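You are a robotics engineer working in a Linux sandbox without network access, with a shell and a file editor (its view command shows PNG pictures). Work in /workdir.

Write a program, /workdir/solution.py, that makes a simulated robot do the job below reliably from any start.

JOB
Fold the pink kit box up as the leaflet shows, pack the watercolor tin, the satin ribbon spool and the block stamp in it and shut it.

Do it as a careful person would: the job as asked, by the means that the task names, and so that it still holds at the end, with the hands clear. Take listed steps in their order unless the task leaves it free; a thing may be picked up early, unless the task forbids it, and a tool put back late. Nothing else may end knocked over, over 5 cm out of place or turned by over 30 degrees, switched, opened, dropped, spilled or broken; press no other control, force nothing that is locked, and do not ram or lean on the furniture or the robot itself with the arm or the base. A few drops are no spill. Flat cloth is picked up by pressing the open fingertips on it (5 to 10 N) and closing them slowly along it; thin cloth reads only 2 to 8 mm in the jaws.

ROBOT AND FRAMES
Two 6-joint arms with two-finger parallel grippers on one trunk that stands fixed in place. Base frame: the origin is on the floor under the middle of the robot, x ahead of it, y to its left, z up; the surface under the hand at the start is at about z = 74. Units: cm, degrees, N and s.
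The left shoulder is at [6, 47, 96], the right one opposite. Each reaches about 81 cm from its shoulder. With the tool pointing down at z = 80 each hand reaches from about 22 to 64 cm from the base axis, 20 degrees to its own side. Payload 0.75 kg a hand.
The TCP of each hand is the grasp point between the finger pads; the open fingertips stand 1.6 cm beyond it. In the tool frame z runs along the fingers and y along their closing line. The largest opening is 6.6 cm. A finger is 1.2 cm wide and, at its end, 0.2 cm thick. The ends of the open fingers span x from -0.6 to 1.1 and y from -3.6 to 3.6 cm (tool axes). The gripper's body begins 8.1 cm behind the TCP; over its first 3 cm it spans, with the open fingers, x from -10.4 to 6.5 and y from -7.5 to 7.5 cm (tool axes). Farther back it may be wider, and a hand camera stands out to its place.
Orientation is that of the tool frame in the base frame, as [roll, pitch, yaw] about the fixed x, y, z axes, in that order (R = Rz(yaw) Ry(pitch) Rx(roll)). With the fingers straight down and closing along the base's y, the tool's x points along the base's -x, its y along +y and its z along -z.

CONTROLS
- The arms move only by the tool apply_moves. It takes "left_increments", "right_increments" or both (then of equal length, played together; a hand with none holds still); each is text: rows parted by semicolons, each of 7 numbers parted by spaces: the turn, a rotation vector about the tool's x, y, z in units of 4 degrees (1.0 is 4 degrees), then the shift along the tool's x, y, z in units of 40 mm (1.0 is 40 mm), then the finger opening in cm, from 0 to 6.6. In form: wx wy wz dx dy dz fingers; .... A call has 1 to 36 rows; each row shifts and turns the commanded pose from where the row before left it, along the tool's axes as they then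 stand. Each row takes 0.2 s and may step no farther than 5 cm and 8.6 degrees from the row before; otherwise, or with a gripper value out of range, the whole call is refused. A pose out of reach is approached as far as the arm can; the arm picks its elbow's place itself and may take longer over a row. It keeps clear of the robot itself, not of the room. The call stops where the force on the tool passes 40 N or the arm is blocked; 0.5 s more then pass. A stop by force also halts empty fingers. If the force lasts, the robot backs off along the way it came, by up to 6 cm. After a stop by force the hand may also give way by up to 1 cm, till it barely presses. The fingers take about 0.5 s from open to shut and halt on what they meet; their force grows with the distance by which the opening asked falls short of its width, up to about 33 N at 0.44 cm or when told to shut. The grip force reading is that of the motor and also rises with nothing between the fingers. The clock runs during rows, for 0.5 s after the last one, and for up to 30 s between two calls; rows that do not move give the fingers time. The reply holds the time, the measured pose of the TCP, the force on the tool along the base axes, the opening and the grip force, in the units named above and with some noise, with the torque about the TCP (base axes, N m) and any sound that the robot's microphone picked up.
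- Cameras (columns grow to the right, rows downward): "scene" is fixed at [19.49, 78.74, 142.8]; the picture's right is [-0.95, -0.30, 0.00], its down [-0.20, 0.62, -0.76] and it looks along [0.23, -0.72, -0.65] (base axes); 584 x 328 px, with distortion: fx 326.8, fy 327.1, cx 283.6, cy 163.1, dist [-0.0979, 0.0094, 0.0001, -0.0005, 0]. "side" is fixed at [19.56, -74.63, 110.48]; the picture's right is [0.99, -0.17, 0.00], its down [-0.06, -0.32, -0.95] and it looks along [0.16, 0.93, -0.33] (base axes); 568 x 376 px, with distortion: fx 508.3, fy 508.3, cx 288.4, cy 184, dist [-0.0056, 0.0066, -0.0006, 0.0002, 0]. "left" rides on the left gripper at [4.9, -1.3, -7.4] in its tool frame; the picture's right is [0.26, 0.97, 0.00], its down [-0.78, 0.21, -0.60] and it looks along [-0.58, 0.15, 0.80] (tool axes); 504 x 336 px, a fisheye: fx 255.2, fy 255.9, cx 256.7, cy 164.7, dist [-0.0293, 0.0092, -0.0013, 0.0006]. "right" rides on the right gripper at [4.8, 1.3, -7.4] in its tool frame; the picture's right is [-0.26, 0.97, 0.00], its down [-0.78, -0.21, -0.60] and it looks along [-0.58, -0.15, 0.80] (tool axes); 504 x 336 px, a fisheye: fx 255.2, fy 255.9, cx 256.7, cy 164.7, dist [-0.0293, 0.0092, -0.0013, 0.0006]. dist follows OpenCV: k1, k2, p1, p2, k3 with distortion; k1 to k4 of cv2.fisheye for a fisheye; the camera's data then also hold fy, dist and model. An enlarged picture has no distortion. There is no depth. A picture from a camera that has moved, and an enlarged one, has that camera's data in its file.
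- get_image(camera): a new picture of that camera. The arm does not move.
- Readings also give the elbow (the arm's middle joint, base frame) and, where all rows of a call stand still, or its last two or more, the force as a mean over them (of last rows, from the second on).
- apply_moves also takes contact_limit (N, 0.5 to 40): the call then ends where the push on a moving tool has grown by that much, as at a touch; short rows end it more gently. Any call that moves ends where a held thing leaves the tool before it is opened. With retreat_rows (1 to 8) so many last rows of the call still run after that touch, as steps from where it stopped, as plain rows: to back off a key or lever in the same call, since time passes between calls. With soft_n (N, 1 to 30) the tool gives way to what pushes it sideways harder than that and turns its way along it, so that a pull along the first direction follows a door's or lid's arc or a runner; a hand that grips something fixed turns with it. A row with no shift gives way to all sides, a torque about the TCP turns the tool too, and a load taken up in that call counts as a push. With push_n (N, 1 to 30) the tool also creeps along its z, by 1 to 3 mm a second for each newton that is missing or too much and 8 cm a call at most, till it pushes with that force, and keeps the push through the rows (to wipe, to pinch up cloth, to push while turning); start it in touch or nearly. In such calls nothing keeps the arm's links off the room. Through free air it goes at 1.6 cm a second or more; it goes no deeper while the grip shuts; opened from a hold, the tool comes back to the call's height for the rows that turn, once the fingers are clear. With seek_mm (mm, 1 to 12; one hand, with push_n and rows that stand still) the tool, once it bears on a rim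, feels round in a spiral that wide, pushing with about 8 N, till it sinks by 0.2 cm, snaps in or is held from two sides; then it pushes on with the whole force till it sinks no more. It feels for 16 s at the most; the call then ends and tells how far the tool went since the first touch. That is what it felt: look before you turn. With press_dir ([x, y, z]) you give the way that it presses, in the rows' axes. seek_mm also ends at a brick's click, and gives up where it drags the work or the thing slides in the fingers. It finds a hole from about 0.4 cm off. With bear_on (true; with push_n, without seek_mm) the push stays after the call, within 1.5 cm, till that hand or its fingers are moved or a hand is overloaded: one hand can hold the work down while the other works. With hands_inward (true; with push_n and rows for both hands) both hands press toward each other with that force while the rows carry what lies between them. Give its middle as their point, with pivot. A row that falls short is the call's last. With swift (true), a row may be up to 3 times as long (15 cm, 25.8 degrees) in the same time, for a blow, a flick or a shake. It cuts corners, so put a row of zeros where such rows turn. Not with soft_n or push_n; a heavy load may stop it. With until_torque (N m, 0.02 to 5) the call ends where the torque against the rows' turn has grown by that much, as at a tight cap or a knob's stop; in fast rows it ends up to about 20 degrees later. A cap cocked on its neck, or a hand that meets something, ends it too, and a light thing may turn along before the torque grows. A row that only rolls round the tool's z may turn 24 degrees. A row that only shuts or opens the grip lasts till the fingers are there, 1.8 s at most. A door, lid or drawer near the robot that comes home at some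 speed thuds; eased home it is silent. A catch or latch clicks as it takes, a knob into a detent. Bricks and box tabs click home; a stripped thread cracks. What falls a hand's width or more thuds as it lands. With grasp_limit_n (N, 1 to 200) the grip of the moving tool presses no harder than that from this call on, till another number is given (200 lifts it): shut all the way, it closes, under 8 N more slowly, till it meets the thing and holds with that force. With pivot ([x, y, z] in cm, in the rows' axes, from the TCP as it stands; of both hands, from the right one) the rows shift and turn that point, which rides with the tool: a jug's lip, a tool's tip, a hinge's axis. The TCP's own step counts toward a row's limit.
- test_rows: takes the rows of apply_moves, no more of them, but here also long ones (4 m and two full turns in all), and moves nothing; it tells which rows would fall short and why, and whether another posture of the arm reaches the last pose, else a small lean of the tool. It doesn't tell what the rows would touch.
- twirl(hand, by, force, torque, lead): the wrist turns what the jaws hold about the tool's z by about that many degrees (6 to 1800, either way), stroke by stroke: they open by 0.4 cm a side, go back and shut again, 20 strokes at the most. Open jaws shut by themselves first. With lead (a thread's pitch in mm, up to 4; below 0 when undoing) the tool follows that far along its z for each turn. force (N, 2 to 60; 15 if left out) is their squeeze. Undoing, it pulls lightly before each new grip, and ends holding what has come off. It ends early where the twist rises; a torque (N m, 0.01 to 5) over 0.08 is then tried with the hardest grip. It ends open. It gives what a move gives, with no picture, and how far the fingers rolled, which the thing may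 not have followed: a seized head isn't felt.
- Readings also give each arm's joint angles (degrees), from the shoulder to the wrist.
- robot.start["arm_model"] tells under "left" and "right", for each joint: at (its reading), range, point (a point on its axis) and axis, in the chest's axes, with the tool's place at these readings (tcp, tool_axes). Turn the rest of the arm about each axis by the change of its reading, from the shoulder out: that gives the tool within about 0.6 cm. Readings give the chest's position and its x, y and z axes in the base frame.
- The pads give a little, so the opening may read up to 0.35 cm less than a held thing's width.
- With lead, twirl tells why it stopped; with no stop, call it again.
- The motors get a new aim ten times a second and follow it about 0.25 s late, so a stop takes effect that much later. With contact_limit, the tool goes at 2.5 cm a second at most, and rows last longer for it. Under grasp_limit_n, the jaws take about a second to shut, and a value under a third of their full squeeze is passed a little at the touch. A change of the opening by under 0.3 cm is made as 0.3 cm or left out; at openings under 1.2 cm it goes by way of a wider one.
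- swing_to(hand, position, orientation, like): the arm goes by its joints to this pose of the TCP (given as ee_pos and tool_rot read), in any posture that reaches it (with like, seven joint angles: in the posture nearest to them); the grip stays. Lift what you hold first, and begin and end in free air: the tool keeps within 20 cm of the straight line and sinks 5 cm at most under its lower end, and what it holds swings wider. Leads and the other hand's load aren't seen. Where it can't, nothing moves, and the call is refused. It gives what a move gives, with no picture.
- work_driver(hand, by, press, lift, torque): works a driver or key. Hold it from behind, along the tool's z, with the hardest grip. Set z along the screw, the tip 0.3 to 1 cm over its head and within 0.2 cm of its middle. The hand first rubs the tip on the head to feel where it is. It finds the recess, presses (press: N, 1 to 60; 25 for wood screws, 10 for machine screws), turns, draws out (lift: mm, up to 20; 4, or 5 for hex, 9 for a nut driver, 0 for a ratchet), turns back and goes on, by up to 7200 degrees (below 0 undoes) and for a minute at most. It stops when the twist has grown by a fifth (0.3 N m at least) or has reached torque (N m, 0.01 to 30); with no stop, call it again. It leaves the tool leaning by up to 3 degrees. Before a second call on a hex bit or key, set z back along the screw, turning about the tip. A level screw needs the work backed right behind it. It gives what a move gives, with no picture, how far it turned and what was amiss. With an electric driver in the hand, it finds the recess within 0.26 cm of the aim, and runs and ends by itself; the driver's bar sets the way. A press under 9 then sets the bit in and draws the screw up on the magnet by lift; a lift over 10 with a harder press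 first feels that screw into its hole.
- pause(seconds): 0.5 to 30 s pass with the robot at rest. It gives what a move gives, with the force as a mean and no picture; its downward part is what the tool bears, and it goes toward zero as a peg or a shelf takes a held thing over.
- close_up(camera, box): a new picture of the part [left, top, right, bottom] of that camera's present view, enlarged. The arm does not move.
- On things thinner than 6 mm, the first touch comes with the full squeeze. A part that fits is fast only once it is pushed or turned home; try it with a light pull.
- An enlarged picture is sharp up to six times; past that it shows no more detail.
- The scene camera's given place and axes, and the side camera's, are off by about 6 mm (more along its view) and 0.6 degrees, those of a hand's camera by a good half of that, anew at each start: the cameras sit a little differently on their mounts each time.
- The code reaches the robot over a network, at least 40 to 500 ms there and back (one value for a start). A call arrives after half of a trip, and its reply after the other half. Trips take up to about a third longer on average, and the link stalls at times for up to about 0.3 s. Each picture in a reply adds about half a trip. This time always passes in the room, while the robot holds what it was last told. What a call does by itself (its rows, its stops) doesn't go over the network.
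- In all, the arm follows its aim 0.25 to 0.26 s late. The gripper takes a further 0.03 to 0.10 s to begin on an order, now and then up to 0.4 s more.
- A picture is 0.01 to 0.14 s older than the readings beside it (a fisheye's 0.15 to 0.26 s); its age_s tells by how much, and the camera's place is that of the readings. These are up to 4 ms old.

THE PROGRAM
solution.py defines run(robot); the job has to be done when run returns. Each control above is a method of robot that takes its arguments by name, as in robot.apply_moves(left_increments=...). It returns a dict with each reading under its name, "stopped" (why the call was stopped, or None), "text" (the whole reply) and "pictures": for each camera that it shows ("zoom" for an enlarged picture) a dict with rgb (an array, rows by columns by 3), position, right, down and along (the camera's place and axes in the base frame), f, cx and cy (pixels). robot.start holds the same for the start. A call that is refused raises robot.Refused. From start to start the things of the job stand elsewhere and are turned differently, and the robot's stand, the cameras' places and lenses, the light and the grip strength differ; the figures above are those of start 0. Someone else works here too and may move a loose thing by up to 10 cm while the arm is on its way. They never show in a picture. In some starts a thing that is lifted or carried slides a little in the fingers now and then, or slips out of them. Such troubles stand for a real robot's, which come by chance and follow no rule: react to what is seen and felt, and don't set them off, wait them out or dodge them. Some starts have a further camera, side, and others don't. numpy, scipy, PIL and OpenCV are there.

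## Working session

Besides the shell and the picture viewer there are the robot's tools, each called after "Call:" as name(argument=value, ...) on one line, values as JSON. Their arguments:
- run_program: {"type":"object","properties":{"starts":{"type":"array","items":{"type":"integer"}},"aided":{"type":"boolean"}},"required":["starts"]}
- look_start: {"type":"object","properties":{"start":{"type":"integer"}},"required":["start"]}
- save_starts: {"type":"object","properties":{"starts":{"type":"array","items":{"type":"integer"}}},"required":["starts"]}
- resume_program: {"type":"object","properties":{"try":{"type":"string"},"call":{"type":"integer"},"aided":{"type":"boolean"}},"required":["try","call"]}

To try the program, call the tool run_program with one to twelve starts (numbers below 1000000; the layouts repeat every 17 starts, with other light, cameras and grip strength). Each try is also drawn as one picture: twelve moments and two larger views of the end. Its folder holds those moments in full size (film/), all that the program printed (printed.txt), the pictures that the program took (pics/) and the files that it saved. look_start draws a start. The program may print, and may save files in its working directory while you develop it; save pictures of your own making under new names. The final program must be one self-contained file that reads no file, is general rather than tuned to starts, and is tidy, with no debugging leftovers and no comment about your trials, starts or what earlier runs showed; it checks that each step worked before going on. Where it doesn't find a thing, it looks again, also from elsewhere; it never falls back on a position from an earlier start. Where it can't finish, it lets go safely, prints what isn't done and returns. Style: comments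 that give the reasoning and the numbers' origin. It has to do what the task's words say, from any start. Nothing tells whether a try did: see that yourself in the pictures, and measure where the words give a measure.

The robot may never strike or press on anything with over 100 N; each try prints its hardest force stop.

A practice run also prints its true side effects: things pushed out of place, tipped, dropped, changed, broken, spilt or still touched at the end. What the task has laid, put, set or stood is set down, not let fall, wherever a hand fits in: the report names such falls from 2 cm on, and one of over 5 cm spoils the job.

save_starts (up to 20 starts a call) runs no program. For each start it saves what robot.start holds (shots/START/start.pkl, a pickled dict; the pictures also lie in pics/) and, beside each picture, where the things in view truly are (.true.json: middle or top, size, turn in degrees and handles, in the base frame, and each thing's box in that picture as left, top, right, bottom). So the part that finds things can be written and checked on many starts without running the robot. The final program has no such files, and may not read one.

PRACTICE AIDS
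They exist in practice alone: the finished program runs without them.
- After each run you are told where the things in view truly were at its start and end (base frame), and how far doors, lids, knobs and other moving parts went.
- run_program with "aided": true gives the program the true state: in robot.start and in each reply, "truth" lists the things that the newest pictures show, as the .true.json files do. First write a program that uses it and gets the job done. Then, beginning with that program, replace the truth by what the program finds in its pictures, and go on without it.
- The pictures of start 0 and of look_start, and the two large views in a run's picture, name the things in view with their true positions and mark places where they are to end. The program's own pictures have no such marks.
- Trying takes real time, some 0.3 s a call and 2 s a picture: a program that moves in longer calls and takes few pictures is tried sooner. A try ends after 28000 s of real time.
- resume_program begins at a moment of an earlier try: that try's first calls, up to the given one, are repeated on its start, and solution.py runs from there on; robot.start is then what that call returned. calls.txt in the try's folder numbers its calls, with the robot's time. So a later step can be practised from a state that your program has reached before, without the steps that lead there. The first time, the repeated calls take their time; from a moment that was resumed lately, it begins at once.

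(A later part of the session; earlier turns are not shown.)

Call:
run_program(starts=[34,46,54,57,58,61], aided=true)

```text
start 34: the program ran to its end; ended at 1069 s after 458 calls; force stops 0; side effects: none; picture: runs/090_start34/film.png
truly, at the start (base frame, cm): pink kit box middle [34.3, 12.3, 74.1], turned 0.0 degrees; watercolor tin middle [30.4, -16.0, 74.8], turned 59.0 degrees; pink kit box inside top [34.3, 12.5, 74.3], turned 0.0 degrees; satin ribbon spool middle [50.9, -9.7, 74.8], turned -133.0 degrees; block stamp middle [52.4, -24.3, 74.8], turned -85.0 degrees; pink kit box left side middle [22.5, 12.3, 74.1], turned to -0.0 degrees (shut 90.0, open 0.0); pink kit box left front ear middle [22.5, 2.0, 74.1], turned to -0.0 degrees (shut 90.0, open 0.0); pink kit box front wall middle [34.3, 1.5, 74.1], turned to -0.0 degrees (shut 90.0, open 0.0); pink kit box wall top middle [34.3, -2.0, 74.1], turned to -0.0 degrees (shut 90.0, open 0.0); pink kit box inner wall middle [34.3, -5.5, 74.1], turned to -0.0 degrees (shut 90.0, open 0.0); pink kit box left back ear middle [22.5, 22.6, 74.1], turned to 0.0 degrees (shut 90.0, open 0.0); pink kit box back wall middle [34.3, 23.1, 74.1], turned to -0.0 degrees (shut 90.0, open 0.0); pink kit box right side middle [46.1, 12.3, 74.1], turned to -0.0 degrees (shut 90.0, open 0.0); pink kit box right front ear middle [46.1, 2.0, 74.1], turned to -0.0 degrees (shut 90.0, open 0.0); pink kit box right back ear middle [46.1, 22.6, 74.1], turned to 0.0 degrees (shut 90.0, open 0.0); pink kit box left lid wing middle [23.7, 33.8, 74.1], turned to 0.0 degrees (shut 90.0, open 0.0)
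truly, at the end (base frame, cm): pink kit box middle [39.5, -3.5, 74.1], turned 1.0 degrees; watercolor tin middle [36.7, -3.3, 75.1], turned 91.0 degrees; satin ribbon spool middle [42.3, -0.2, 75.1], turned 117.0 degrees; block stamp middle [42.7, -6.3, 75.1], turned -89.0 degrees; pink kit box wall top middle [39.6, -10.8, 80.5], turned to 87.1 degrees (shut 90.0, open 0.0); pink kit box front wall middle [39.6, -11.2, 77.3], turned to 89.6 degrees (shut 90.0, open 0.0); pink kit box lid flap middle [39.6, -10.0, 77.9], turned to 88.3 degrees (shut 90.0, open 0.0); pink kit box lid middle [39.5, -2.8, 80.5], turned to 91.5 degrees (shut 90.0, open 0.0); pink kit box left lid wing middle [31.3, -3.3, 78.1], turned to 90.3 degrees (shut 90.0, open 0.0); pink kit box left side middle [30.8, -3.6, 77.3], turned to 90.3 degrees (shut 90.0, open 0.0); pink kit box right lid wing middle [47.4, -3.0, 78.1], turned to 96.8 degrees (shut 90.0, open 0.0); pink kit box right side middle [48.1, -3.3, 77.3], turned to 90.8 degrees (shut 90.0, open 0.0); pink kit box left back ear middle [33.6, 3.8, 77.3], turned to 89.5 degrees (shut 90.0, open 0.0); pink kit box back wall middle [39.3, 4.3, 77.3], turned to 88.0 degrees (shut 90.0, open 0.0); pink kit box right back ear middle [45.0, 4.0, 77.3], turned to 89.5 degrees (shut 90.0, open 0.0); box leaflet middle [72.5, 23.7, 87.3], turned -86.0 degrees
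truly, parts that move: pink kit box left side turns from 90 (shut) to 0 (open) degrees: -0 at the start, -0 to 159.1 on the way, 90.3 at the end; pink kit box left front ear turns from 90 (shut) to 0 (open) degrees: -0 at the start, -71.6 to 151.9 on the way, 89.6 at the end; pink kit box front wall turns from 90 (shut) to 0 (open) degrees: -0 at the start, -0.1 to 90.5 on the way, 89.6 at the end; pink kit box wall top turns from 90 (shut) to 0 (open) degrees: -0 at the start, -0 to 97 on the way, 87.1 at the end; pink kit box inner wall turns from 90 (shut) to 0 (open) degrees: -0 at the start, -0 to 109.7 on the way, 92.2 at the end; pink kit box left back ear turns from 90 (shut) to 0 (open) degrees: 0 at the start, -71.5 to 154.1 on the way, 89.5 at the end; pink kit box back wall turns from 90 (shut) to 0 (open) degrees: -0 at the start, -1.8 to 90.4 on the way, 88 at the end; pink kit box right side turns from 90 (shut) to 0 (open) degrees: -0 at the start, -0 to 160.4 on the way, 90.8 at the end

start 46: the program ran to its end; ended at 875 s after 398 calls; force stops 0; side effects: none; picture: runs/090_start46/film.png
truly, at the start (base frame, cm): pink kit box middle [39.3, 3.6, 74.1], turned 22.0 degrees; watercolor tin middle [32.8, -27.0, 74.8], turned -84.0 degrees; pink kit box inside top [39.2, 3.8, 74.3], turned 22.0 degrees; satin ribbon spool middle [48.8, -31.2, 74.8], turned -88.0 degrees; block stamp middle [56.1, -22.3, 74.8], turned -140.0 degrees; pink kit box back wall middle [35.1, 13.6, 74.1], turned to -0.0 degrees (shut 90.0, open 0.0); pink kit box left side middle [28.3, -0.9, 74.1], turned to -0.0 degrees (shut 90.0, open 0.0); pink kit box left back ear middle [24.4, 8.6, 74.1], turned to 0.0 degrees (shut 90.0, open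 0.0); pink kit box front wall middle [43.4, -6.4, 74.1], turned to -0.0 degrees (shut 90.0, open 0.0); pink kit box right side middle [50.2, 8.1, 74.1], turned to -0.0 degrees (shut 90.0, open 0.0); pink kit box right back ear middle [46.3, 17.6, 74.1], turned to 0.0 degrees (shut 90.0, open 0.0); pink kit box left front ear middle [32.3, -10.4, 74.1], turned to -0.0 degrees (shut 90.0, open 0.0); pink kit box lid middle [31.2, 23.1, 74.1], turned to -0.0 degrees (shut 90.0, open 0.0); pink kit box wall top middle [44.7, -9.6, 74.1], turned to -0.0 degrees (shut 90.0, open 0.0); pink kit box left lid wing middle [21.3, 19.4, 74.1], turned to 0.0 degrees (shut 90.0, open 0.0); pink kit box right front ear middle [54.1, -1.4, 74.1], turned to -0.0 degrees (shut 90.0, open 0.0)
truly, at the end (base frame, cm): pink kit box middle [39.0, -4.1, 74.1], turned 1.0 degrees; watercolor tin middle [36.2, -3.9, 75.1], turned -89.0 degrees; pink kit box inside top [39.0, -4.0, 74.3], turned 1.0 degrees; satin ribbon spool middle [41.8, -0.6, 75.1], turned -16.0 degrees; block stamp middle [42.0, -7.1, 75.1], turned -89.0 degrees; pink kit box wall top middle [39.1, -11.5, 80.5], turned to 84.2 degrees (shut 90.0, open 0.0); pink kit box left front ear middle [33.5, -11.5, 77.3], turned to 89.6 degrees (shut 90.0, open 0.0); pink kit box front wall middle [39.1, -11.8, 77.3], turned to 89.6 degrees (shut 90.0, open 0.0); pink kit box inner wall middle [39.1, -11.1, 77.4], turned to 95.1 degrees (shut 90.0, open 0.0); pink kit box lid flap middle [39.1, -10.6, 77.6], turned to 87.5 degrees (shut 90.0, open 0.0); pink kit box right front ear middle [44.9, -11.4, 77.3], turned to 89.6 degrees (shut 90.0, open 0.0); pink kit box lid middle [39.0, -3.4, 80.4], turned to 92.4 degrees (shut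 90.0, open 0.0); pink kit box left lid wing middle [30.9, -3.9, 78.0], turned to 92.9 degrees (shut 90.0, open 0.0); pink kit box left side middle [30.4, -4.3, 77.3], turned to 90.6 degrees (shut 90.0, open 0.0); pink kit box right lid wing middle [47.1, -3.6, 78.0], turned to 91.9 degrees (shut 90.0, open 0.0); pink kit box right side middle [47.7, -4.0, 77.3], turned to 89.3 degrees (shut 90.0, open 0.0)
truly, parts that move: pink kit box back wall turns from 90 (shut) to 0 (open) degrees: -0 at the start, -1.9 to 90.4 on the way, 88 at the end; pink kit box left side turns from 90 (shut) to 0 (open) degrees: -0 at the start, -0 to 159.2 on the way, 90.6 at the end; pink kit box left back ear turns from 90 (shut) to 0 (open) degrees: 0 at the start, -71.8 to 152.1 on the way, 89.5 at the end; pink kit box front wall turns from 90 (shut) to 0 (open) degrees: -0 at the start, -0.1 to 90.5 on the way, 89.6 at the end; pink kit box right side turns from 90 (shut) to 0 (open) degrees: -0 at the start, -0 to 160.6 on the way, 89.3 at the end; pink kit box right back ear turns from 90 (shut) to 0 (open) degrees: 0 at the start, -76.2 to 146.2 on the way, 89.5 at the end; pink kit box left front ear turns from 90 (shut) to 0 (open) degrees: -0 at the start, -71.8 to 154.5 on the way, 89.6 at the end; pink kit box lid turns from 90 (shut) to 0 (open) degrees: -0 at the start, -2.6 to 92.4 on the way, 92.4 at the end

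start 54: the program ran to its end; ended at 1096 s after 419 calls; force stops 0; side effects: none; picture: runs/090_start54/film.png
truly, at the start (base frame, cm): pink kit box middle [39.8, 20.7, 74.1], turned -6.0 degrees; watercolor tin middle [38.8, -8.5, 74.8], turned 122.0 degrees; pink kit box inside top [39.8, 20.9, 74.3], turned -6.0 degrees; satin ribbon spool middle [57.6, -9.4, 74.8], turned -13.0 degrees; block stamp middle [33.0, -29.0, 74.8], turned 132.0 degrees; pink kit box left front ear middle [27.0, 11.8, 74.1], turned to -0.0 degrees (shut 90.0, open 0.0); pink kit box front wall middle [38.7, 10.0, 74.1], turned to -0.0 degrees (shut 90.0, open 0.0); pink kit box left side middle [28.1, 22.0, 74.1], turned to -0.0 degrees (shut 90.0, open 0.0); pink kit box wall top middle [38.3, 6.5, 74.1], turned to -0.0 degrees (shut 90.0, open 0.0); pink kit box inner wall middle [38.0, 3.1, 74.1], turned to -0.0 degrees (shut 90.0, open 0.0); pink kit box left back ear middle [29.2, 32.2, 74.1], turned to 0.0 degrees (shut 90.0, open 0.0); pink kit box right front ear middle [50.5, 9.3, 74.1], turned to -0.0 degrees (shut 90.0, open 0.0); pink kit box back wall middle [41.0, 31.5, 74.1], turned to -0.0 degrees (shut 90.0, open 0.0); pink kit box right side middle [51.6, 19.5, 74.1], turned to -0.0 degrees (shut 90.0, open 0.0); pink kit box right back ear middle [52.6, 29.7, 74.1], turned to 0.0 degrees (shut 90.0, open 0.0); pink kit box left lid wing middle [31.6, 43.2, 74.1], turned to 0.0 degrees (shut 90.0, open 0.0)
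truly, at the end (base frame, cm): pink kit box middle [39.3, -4.0, 74.1], turned 1.0 degrees; watercolor tin middle [37.0, -4.1, 75.1], turned 92.0 degrees; pink kit box inside top [39.3, -3.9, 74.3], turned 1.0 degrees; satin ribbon spool middle [42.1, -0.3, 75.1], turned 57.0 degrees; block stamp middle [42.7, -6.8, 75.1], turned -90.0 degrees; pink kit box wall top middle [39.5, -11.4, 80.5], turned to 89.3 degrees (shut 90.0, open 0.0); pink kit box left front ear middle [33.9, -11.5, 77.2], turned to 89.6 degrees (shut 90.0, open 0.0); pink kit box front wall middle [39.5, -11.7, 77.3], turned to 89.6 degrees (shut 90.0, open 0.0); pink kit box inner wall middle [39.5, -11.0, 77.3], turned to 90.0 degrees (shut 90.0, open 0.0); pink kit box lid flap middle [39.5, -10.5, 77.6], turned to 87.2 degrees (shut 90.0, open 0.0); pink kit box right front ear middle [45.2, -11.2, 77.3], turned to 89.6 degrees (shut 90.0, open 0.0); pink kit box lid middle [39.3, -3.3, 80.4], turned to 92.7 degrees (shut 90.0, open 0.0); pink kit box left lid wing middle [31.3, -3.8, 78.0], turned to 94.0 degrees (shut 90.0, open 0.0); pink kit box left side middle [30.7, -4.2, 77.3], turned to 91.1 degrees (shut 90.0, open 0.0); pink kit box right lid wing middle [47.4, -3.5, 78.0], turned to 92.7 degrees (shut 90.0, open 0.0); pink kit box right side middle [47.9, -3.8, 77.3], turned to 90.7 degrees (shut 90.0, open 0.0)
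truly, parts that move: pink kit box left front ear turns from 90 (shut) to 0 (open) degrees: -0 at the start, -71.9 to 152.8 on the way, 89.6 at the end; pink kit box front wall turns from 90 (shut) to 0 (open) degrees: -0 at the start, -0.1 to 90.6 on the way, 89.6 at the end; pink kit box left side turns from 90 (shut) to 0 (open) degrees: -0 at the start, -0 to 159.2 on the way, 91.1 at the end; pink kit box wall top turns from 90 (shut) to 0 (open) degrees: -0 at the start, -0 to 97.3 on the way, 89.3 at the end; pink kit box inner wall turns from 90 (shut) to 0 (open) degrees: -0 at the start, -0 to 110.6 on the way, 90 at the end; pink kit box left back ear turns from 90 (shut) to 0 (open) degrees: 0 at the start, -71.9 to 152.8 on the way, 89.5 at the end; pink kit box right front ear turns from 90 (shut) to 0 (open) degrees: -0 at the start, -75.7 to 155.1 on the way, 89.6 at the end; pink kit box back wall turns from 90 (shut) to 0 (open) degrees: -0 at the start, -1.9 to 90.4 on the way, 88 at the end

start 57: the program ran to its end; ended at 1166 s after 477 calls; force stops 0; side effects: none; picture: runs/090_start57/film.png
truly, at the start (base frame, cm): pink kit box middle [44.5, 13.3, 74.1], turned 38.0 degrees; watercolor tin middle [35.5, -18.0, 74.8], turned 17.0 degrees; pink kit box inside top [44.4, 13.4, 74.3], turned 38.0 degrees; satin ribbon spool middle [49.9, -14.1, 74.8], turned -163.0 degrees; block stamp middle [47.7, -23.1, 74.8], turned 162.0 degrees; pink kit box left side middle [35.2, 6.0, 74.1], turned to -0.0 degrees (shut 90.0, open 0.0); pink kit box left back ear middle [28.9, 14.1, 74.1], turned to 0.0 degrees (shut 90.0, open 0.0); pink kit box left front ear middle [41.5, -2.1, 74.1], turned to -0.0 degrees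 (shut 90.0, open 0.0); pink kit box back wall middle [37.8, 21.8, 74.1], turned to -0.0 degrees (shut 90.0, open 0.0); pink kit box front wall middle [51.1, 4.8, 74.1], turned to -0.0 degrees (shut 90.0, open 0.0); pink kit box wall top middle [53.3, 2.0, 74.1], turned to -0.0 degrees (shut 90.0, open 0.0); pink kit box left lid wing middle [22.9, 23.7, 74.1], turned to 0.0 degrees (shut 90.0, open 0.0); pink kit box inner wall middle [55.4, -0.7, 74.1], turned to -0.0 degrees (shut 90.0, open 0.0); pink kit box lid middle [31.5, 29.9, 74.1], turned to -0.0 degrees (shut 90.0, open 0.0); pink kit box right side middle [53.8, 20.6, 74.1], turned to -0.0 degrees (shut 90.0, open 0.0); pink kit box right back ear middle [47.5, 28.6, 74.1], turned to 0.0 degrees (shut 90.0, open 0.0)
truly, at the end (base frame, cm): pink kit box middle [38.5, -3.8, 74.1], turned 0.0 degrees; watercolor tin middle [36.0, -3.7, 75.1], turned 91.0 degrees; pink kit box inside top [38.5, -3.6, 74.3], turned 0.0 degrees; satin ribbon spool middle [41.2, -0.7, 75.1], turned -92.0 degrees; block stamp middle [41.6, -6.9, 75.1], turned -90.0 degrees; pink kit box wall top middle [38.6, -11.1, 80.5], turned to 89.3 degrees (shut 90.0, open 0.0); pink kit box left front ear middle [32.9, -11.2, 77.3], turned to 89.6 degrees (shut 90.0, open 0.0); pink kit box front wall middle [38.6, -11.5, 77.3], turned to 89.6 degrees (shut 90.0, open 0.0); pink kit box inner wall middle [38.6, -10.7, 77.3], turned to 90.1 degrees (shut 90.0, open 0.0); pink kit box lid flap middle [38.6, -10.3, 77.3], turned to 86.1 degrees (shut 90.0, open 0.0); pink kit box right front ear middle [44.3, -11.1, 77.3], turned to 89.6 degrees (shut 90.0, open 0.0); pink kit box lid middle [38.5, -3.1, 80.2], turned to 93.7 degrees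 (shut 90.0, open 0.0); pink kit box left lid wing middle [30.4, -3.4, 77.8], turned to 92.5 degrees (shut 90.0, open 0.0); pink kit box left side middle [29.9, -3.8, 77.3], turned to 90.6 degrees (shut 90.0, open 0.0); pink kit box right lid wing middle [46.7, -3.3, 77.8], turned to 91.5 degrees (shut 90.0, open 0.0); pink kit box right side middle [47.2, -3.7, 77.3], turned to 90.6 degrees (shut 90.0, open 0.0)
truly, parts that move: pink kit box left side turns from 90 (shut) to 0 (open) degrees: -0 at the start, -0 to 159.9 on the way, 90.6 at the end; pink kit box left back ear turns from 90 (shut) to 0 (open) degrees: 0 at the start, -74.1 to 153.1 on the way, 89.5 at the end; pink kit box left front ear turns from 90 (shut) to 0 (open) degrees: -0 at the start, -74.3 to 152.8 on the way, 89.6 at the end; pink kit box back wall turns from 90 (shut) to 0 (open) degrees: -0 at the start, -1.9 to 90.4 on the way, 88.1 at the end; pink kit box front wall turns from 90 (shut) to 0 (open) degrees: -0 at the start, -0.1 to 90.4 on the way, 89.6 at the end; pink kit box wall top turns from 90 (shut) to 0 (open) degrees: -0 at the start, -0.1 to 96.9 on the way, 89.3 at the end; pink kit box left lid wing turns from 90 (shut) to 0 (open) degrees: 0 at the start, 0 to 157.7 on the way, 92.5 at the end; pink kit box inner wall turns from 90 (shut) to 0 (open) degrees: -0 at the start, -0 to 109.5 on the way, 90.1 at the end

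start 58: the program ran to its end; ended at 1163 s after 468 calls; force stops 1, the hardest at 40 N; side effects: none; picture: runs/090_start58/film.png
truly, at the start (base frame, cm): pink kit box middle [41.5, 5.9, 74.1], turned 18.0 degrees; watercolor tin middle [62.1, -23.8, 74.8], turned 171.0 degrees; pink kit box inside top [41.4, 6.0, 74.3], turned 18.0 degrees; satin ribbon spool middle [41.2, -23.2, 74.8], turned 93.0 degrees; block stamp middle [38.3, -32.3, 74.8], turned -90.0 degrees; pink kit box left side middle [30.2, 2.2, 74.1], turned to -0.0 degrees (shut 90.0, open 0.0); pink kit box left back ear middle [27.1, 12.0, 74.1], turned to 0.0 degrees (shut 90.0, open 0.0); pink kit box left front ear middle [33.4, -7.5, 74.1], turned to -0.0 degrees (shut 90.0, open 0.0); pink kit box inner wall middle [47.0, -11.0, 74.1], turned to -0.0 degrees (shut 90.0, open 0.0); pink kit box back wall middle [38.1, 16.2, 74.1], turned to -0.0 degrees (shut 90.0, open 0.0); pink kit box front wall middle [44.8, -4.4, 74.1], turned to -0.0 degrees (shut 90.0, open 0.0); pink kit box wall top middle [45.9, -7.7, 74.1], turned to -0.0 degrees (shut 90.0, open 0.0); pink kit box left lid wing middle [24.8, 23.0, 74.1], turned to 0.0 degrees (shut 90.0, open 0.0); pink kit box lid middle [34.9, 26.0, 74.1], turned to 0.0 degrees (shut 90.0, open 0.0); pink kit box right side middle [52.7, 9.5, 74.1], turned to -0.0 degrees (shut 90.0, open 0.0); pink kit box right back ear middle [49.5, 19.3, 74.1], turned to 0.0 degrees (shut 90.0, open 0.0)
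truly, at the end (base frame, cm): pink kit box middle [39.0, -4.3, 74.1], turned 0.0 degrees; watercolor tin middle [36.6, -4.4, 75.1], turned -91.0 degrees; satin ribbon spool middle [41.9, -0.6, 75.1], turned -38.0 degrees; block stamp middle [42.2, -7.3, 75.1], turned -90.0 degrees; pink kit box wall top middle [38.9, -11.7, 80.5], turned to 84.9 degrees (shut 90.0, open 0.0); pink kit box front wall middle [38.9, -12.0, 77.3], turned to 89.6 degrees (shut 90.0, open 0.0); pink kit box lid flap middle [38.9, -10.9, 77.7], turned to 87.8 degrees (shut 90.0, open 0.0); pink kit box inner wall middle [38.9, -11.3, 77.4], turned to 94.4 degrees (shut 90.0, open 0.0); pink kit box lid middle [39.0, -3.6, 80.4], turned to 92.1 degrees (shut 90.0, open 0.0); pink kit box left lid wing middle [30.9, -3.9, 78.0], turned to 92.0 degrees (shut 90.0, open 0.0); pink kit box left side middle [30.4, -4.3, 77.3], turned to 91.2 degrees (shut 90.0, open 0.0); pink kit box right lid wing middle [47.1, -4.0, 78.1], turned to 93.0 degrees (shut 90.0, open 0.0); pink kit box right side middle [47.6, -4.4, 77.3], turned to 91.2 degrees (shut 90.0, open 0.0); pink kit box left back ear middle [33.4, 3.1, 77.2], turned to 89.5 degrees (shut 90.0, open 0.0); pink kit box back wall middle [39.1, 3.4, 77.3], turned to 88.0 degrees (shut 90.0, open 0.0); pink kit box right back ear middle [44.7, 3.0, 77.2], turned to 89.5 degrees (shut 90.0, open 0.0)
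truly, parts that move: pink kit box left side turns from 90 (shut) to 0 (open) degrees: -0 at the start, -0 to 160.6 on the way, 91.2 at the end; pink kit box left back ear turns from 90 (shut) to 0 (open) degrees: 0 at the start, -76 to 153.6 on the way, 89.5 at the end; pink kit box left front ear turns from 90 (shut) to 0 (open) degrees: -0 at the start, -76.4 to 152.5 on the way, 89.6 at the end; pink kit box inner wall turns from 90 (shut) to 0 (open) degrees: -0 at the start, -0 to 110.1 on the way, 94.4 at the end; pink kit box back wall turns from 90 (shut) to 0 (open) degrees: -0 at the start, -1.8 to 90.4 on the way, 88 at the end; pink kit box front wall turns from 90 (shut) to 0 (open) degrees: -0 at the start, -0.1 to 90.5 on the way, 89.6 at the end; pink kit box wall top turns from 90 (shut) to 0 (open) degrees: -0 at the start, -0 to 97 on the way, 84.9 at the end; pink kit box left lid wing turns from 90 (shut) to 0 (open) degrees: 0 at the start, 0 to 156 on the way, 92 at the end

start 61: the program ran to its end; ended at 951 s after 457 calls; force stops 0; side effects: none; picture: runs/090_start61/film.png
truly, at the start (base frame, cm): pink kit box middle [41.7, 11.7, 74.1], turned -2.0 degrees; watercolor tin middle [53.8, -24.9, 74.8], turned -170.0 degrees; pink kit box inside top [41.7, 11.9, 74.3], turned -2.0 degrees; satin ribbon spool middle [57.9, -10.7, 74.8], turned 66.0 degrees; block stamp middle [38.1, -21.1, 74.8], turned -156.0 degrees; pink kit box left side middle [29.9, 12.1, 74.1], turned to -0.0 degrees (shut 90.0, open 0.0); pink kit box left front ear middle [29.6, 1.8, 74.1], turned to -0.0 degrees (shut 90.0, open 0.0); pink kit box front wall middle [41.4, 0.9, 74.1], turned to -0.0 degrees (shut 90.0, open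 0.0); pink kit box left back ear middle [30.2, 22.3, 74.1], turned to 0.0 degrees (shut 90.0, open 0.0); pink kit box back wall middle [42.0, 22.6, 74.1], turned to -0.0 degrees (shut 90.0, open 0.0); pink kit box wall top middle [41.3, -2.6, 74.1], turned to -0.0 degrees (shut 90.0, open 0.0); pink kit box inner wall middle [41.2, -6.0, 74.1], turned to -0.0 degrees (shut 90.0, open 0.0); pink kit box right side middle [53.5, 11.4, 74.1], turned to -0.0 degrees (shut 90.0, open 0.0); pink kit box right front ear middle [53.2, 1.1, 74.1], turned to -0.0 degrees (shut 90.0, open 0.0); pink kit box right back ear middle [53.8, 21.7, 74.1], turned to 0.0 degrees (shut 90.0, open 0.0); pink kit box left lid wing middle [31.7, 33.5, 74.1], turned to 0.0 degrees (shut 90.0, open 0.0)
truly, at the end (base frame, cm): pink kit box middle [39.2, -3.5, 74.1], turned 1.0 degrees; watercolor tin middle [36.7, -3.4, 75.1], turned -89.0 degrees; pink kit box inside top [39.2, -3.3, 74.3], turned 1.0 degrees; satin ribbon spool middle [41.9, 0.1, 75.1], turned 138.0 degrees; block stamp middle [42.2, -6.1, 75.1], turned -89.0 degrees; pink kit box wall top middle [39.3, -10.8, 80.5], turned to 88.7 degrees (shut 90.0, open 0.0); pink kit box left front ear middle [33.7, -10.9, 77.2], turned to 89.6 degrees (shut 90.0, open 0.0); pink kit box front wall middle [39.3, -11.2, 77.3], turned to 89.6 degrees (shut 90.0, open 0.0); pink kit box lid flap middle [39.3, -10.0, 77.7], turned to 87.7 degrees (shut 90.0, open 0.0); pink kit box inner wall middle [39.3, -10.4, 77.4], turned to 90.7 degrees (shut 90.0, open 0.0); pink kit box right front ear middle [45.0, -10.7, 77.2], turned to 89.6 degrees (shut 90.0, open 0.0); pink kit box lid middle [39.2, -2.8, 80.4], turned to 92.1 degrees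 (shut 90.0, open 0.0); pink kit box left lid wing middle [31.2, -3.2, 78.0], turned to 93.7 degrees (shut 90.0, open 0.0); pink kit box left side middle [30.6, -3.6, 77.3], turned to 91.1 degrees (shut 90.0, open 0.0); pink kit box right lid wing middle [47.4, -3.0, 78.0], turned to 90.4 degrees (shut 90.0, open 0.0); pink kit box right side middle [47.8, -3.3, 77.3], turned to 91.1 degrees (shut 90.0, open 0.0)
truly, parts that move: pink kit box left side turns from 90 (shut) to 0 (open) degrees: -0 at the start, -0.1 to 160.2 on the way, 91.1 at the end; pink kit box left front ear turns from 90 (shut) to 0 (open) degrees: -0 at the start, -75 to 151.4 on the way, 89.6 at the end; pink kit box front wall turns from 90 (shut) to 0 (open) degrees: -0 at the start, -0.1 to 90.4 on the way, 89.6 at the end; pink kit box left back ear turns from 90 (shut) to 0 (open) degrees: 0 at the start, -75 to 151.2 on the way, 89.5 at the end; pink kit box back wall turns from 90 (shut) to 0 (open) degrees: -0 at the start, -2.2 to 90.4 on the way, 88 at the end; pink kit box wall top turns from 90 (shut) to 0 (open) degrees: -0 at the start, -0 to 96.9 on the way, 88.7 at the end; pink kit box inner wall turns from 90 (shut) to 0 (open) degrees: -0 at the start, -0 to 110.3 on the way, 90.7 at the end; pink kit box right side turns from 90 (shut) to 0 (open) degrees: -0 at the start, -0 to 160.5 on the way, 91.1 at the end
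```

```bash
cd /workdir; wc -l src/*.py; ls runs | tail -20
```

```text
   201 src/a_base.py
   103 src/b_model.py
   170 src/c_arm.py
   287 src/d_track.py
    79 src/d_x_things.py
   149 src/e_bot.py
   212 src/e_see.py
   453 src/f_fold.py
   186 src/g_pack.py
   248 src/h_job.py
  2088 total
082_start38
082_start39
082_start42
082_start43
082_start46
082_start47
082_start50
083_start34
084_start34
085_start46
086_start46
087_start34
088_start34
089_start34
090_start34
090_start46
090_start54
090_start57
090_start58
090_start61
```

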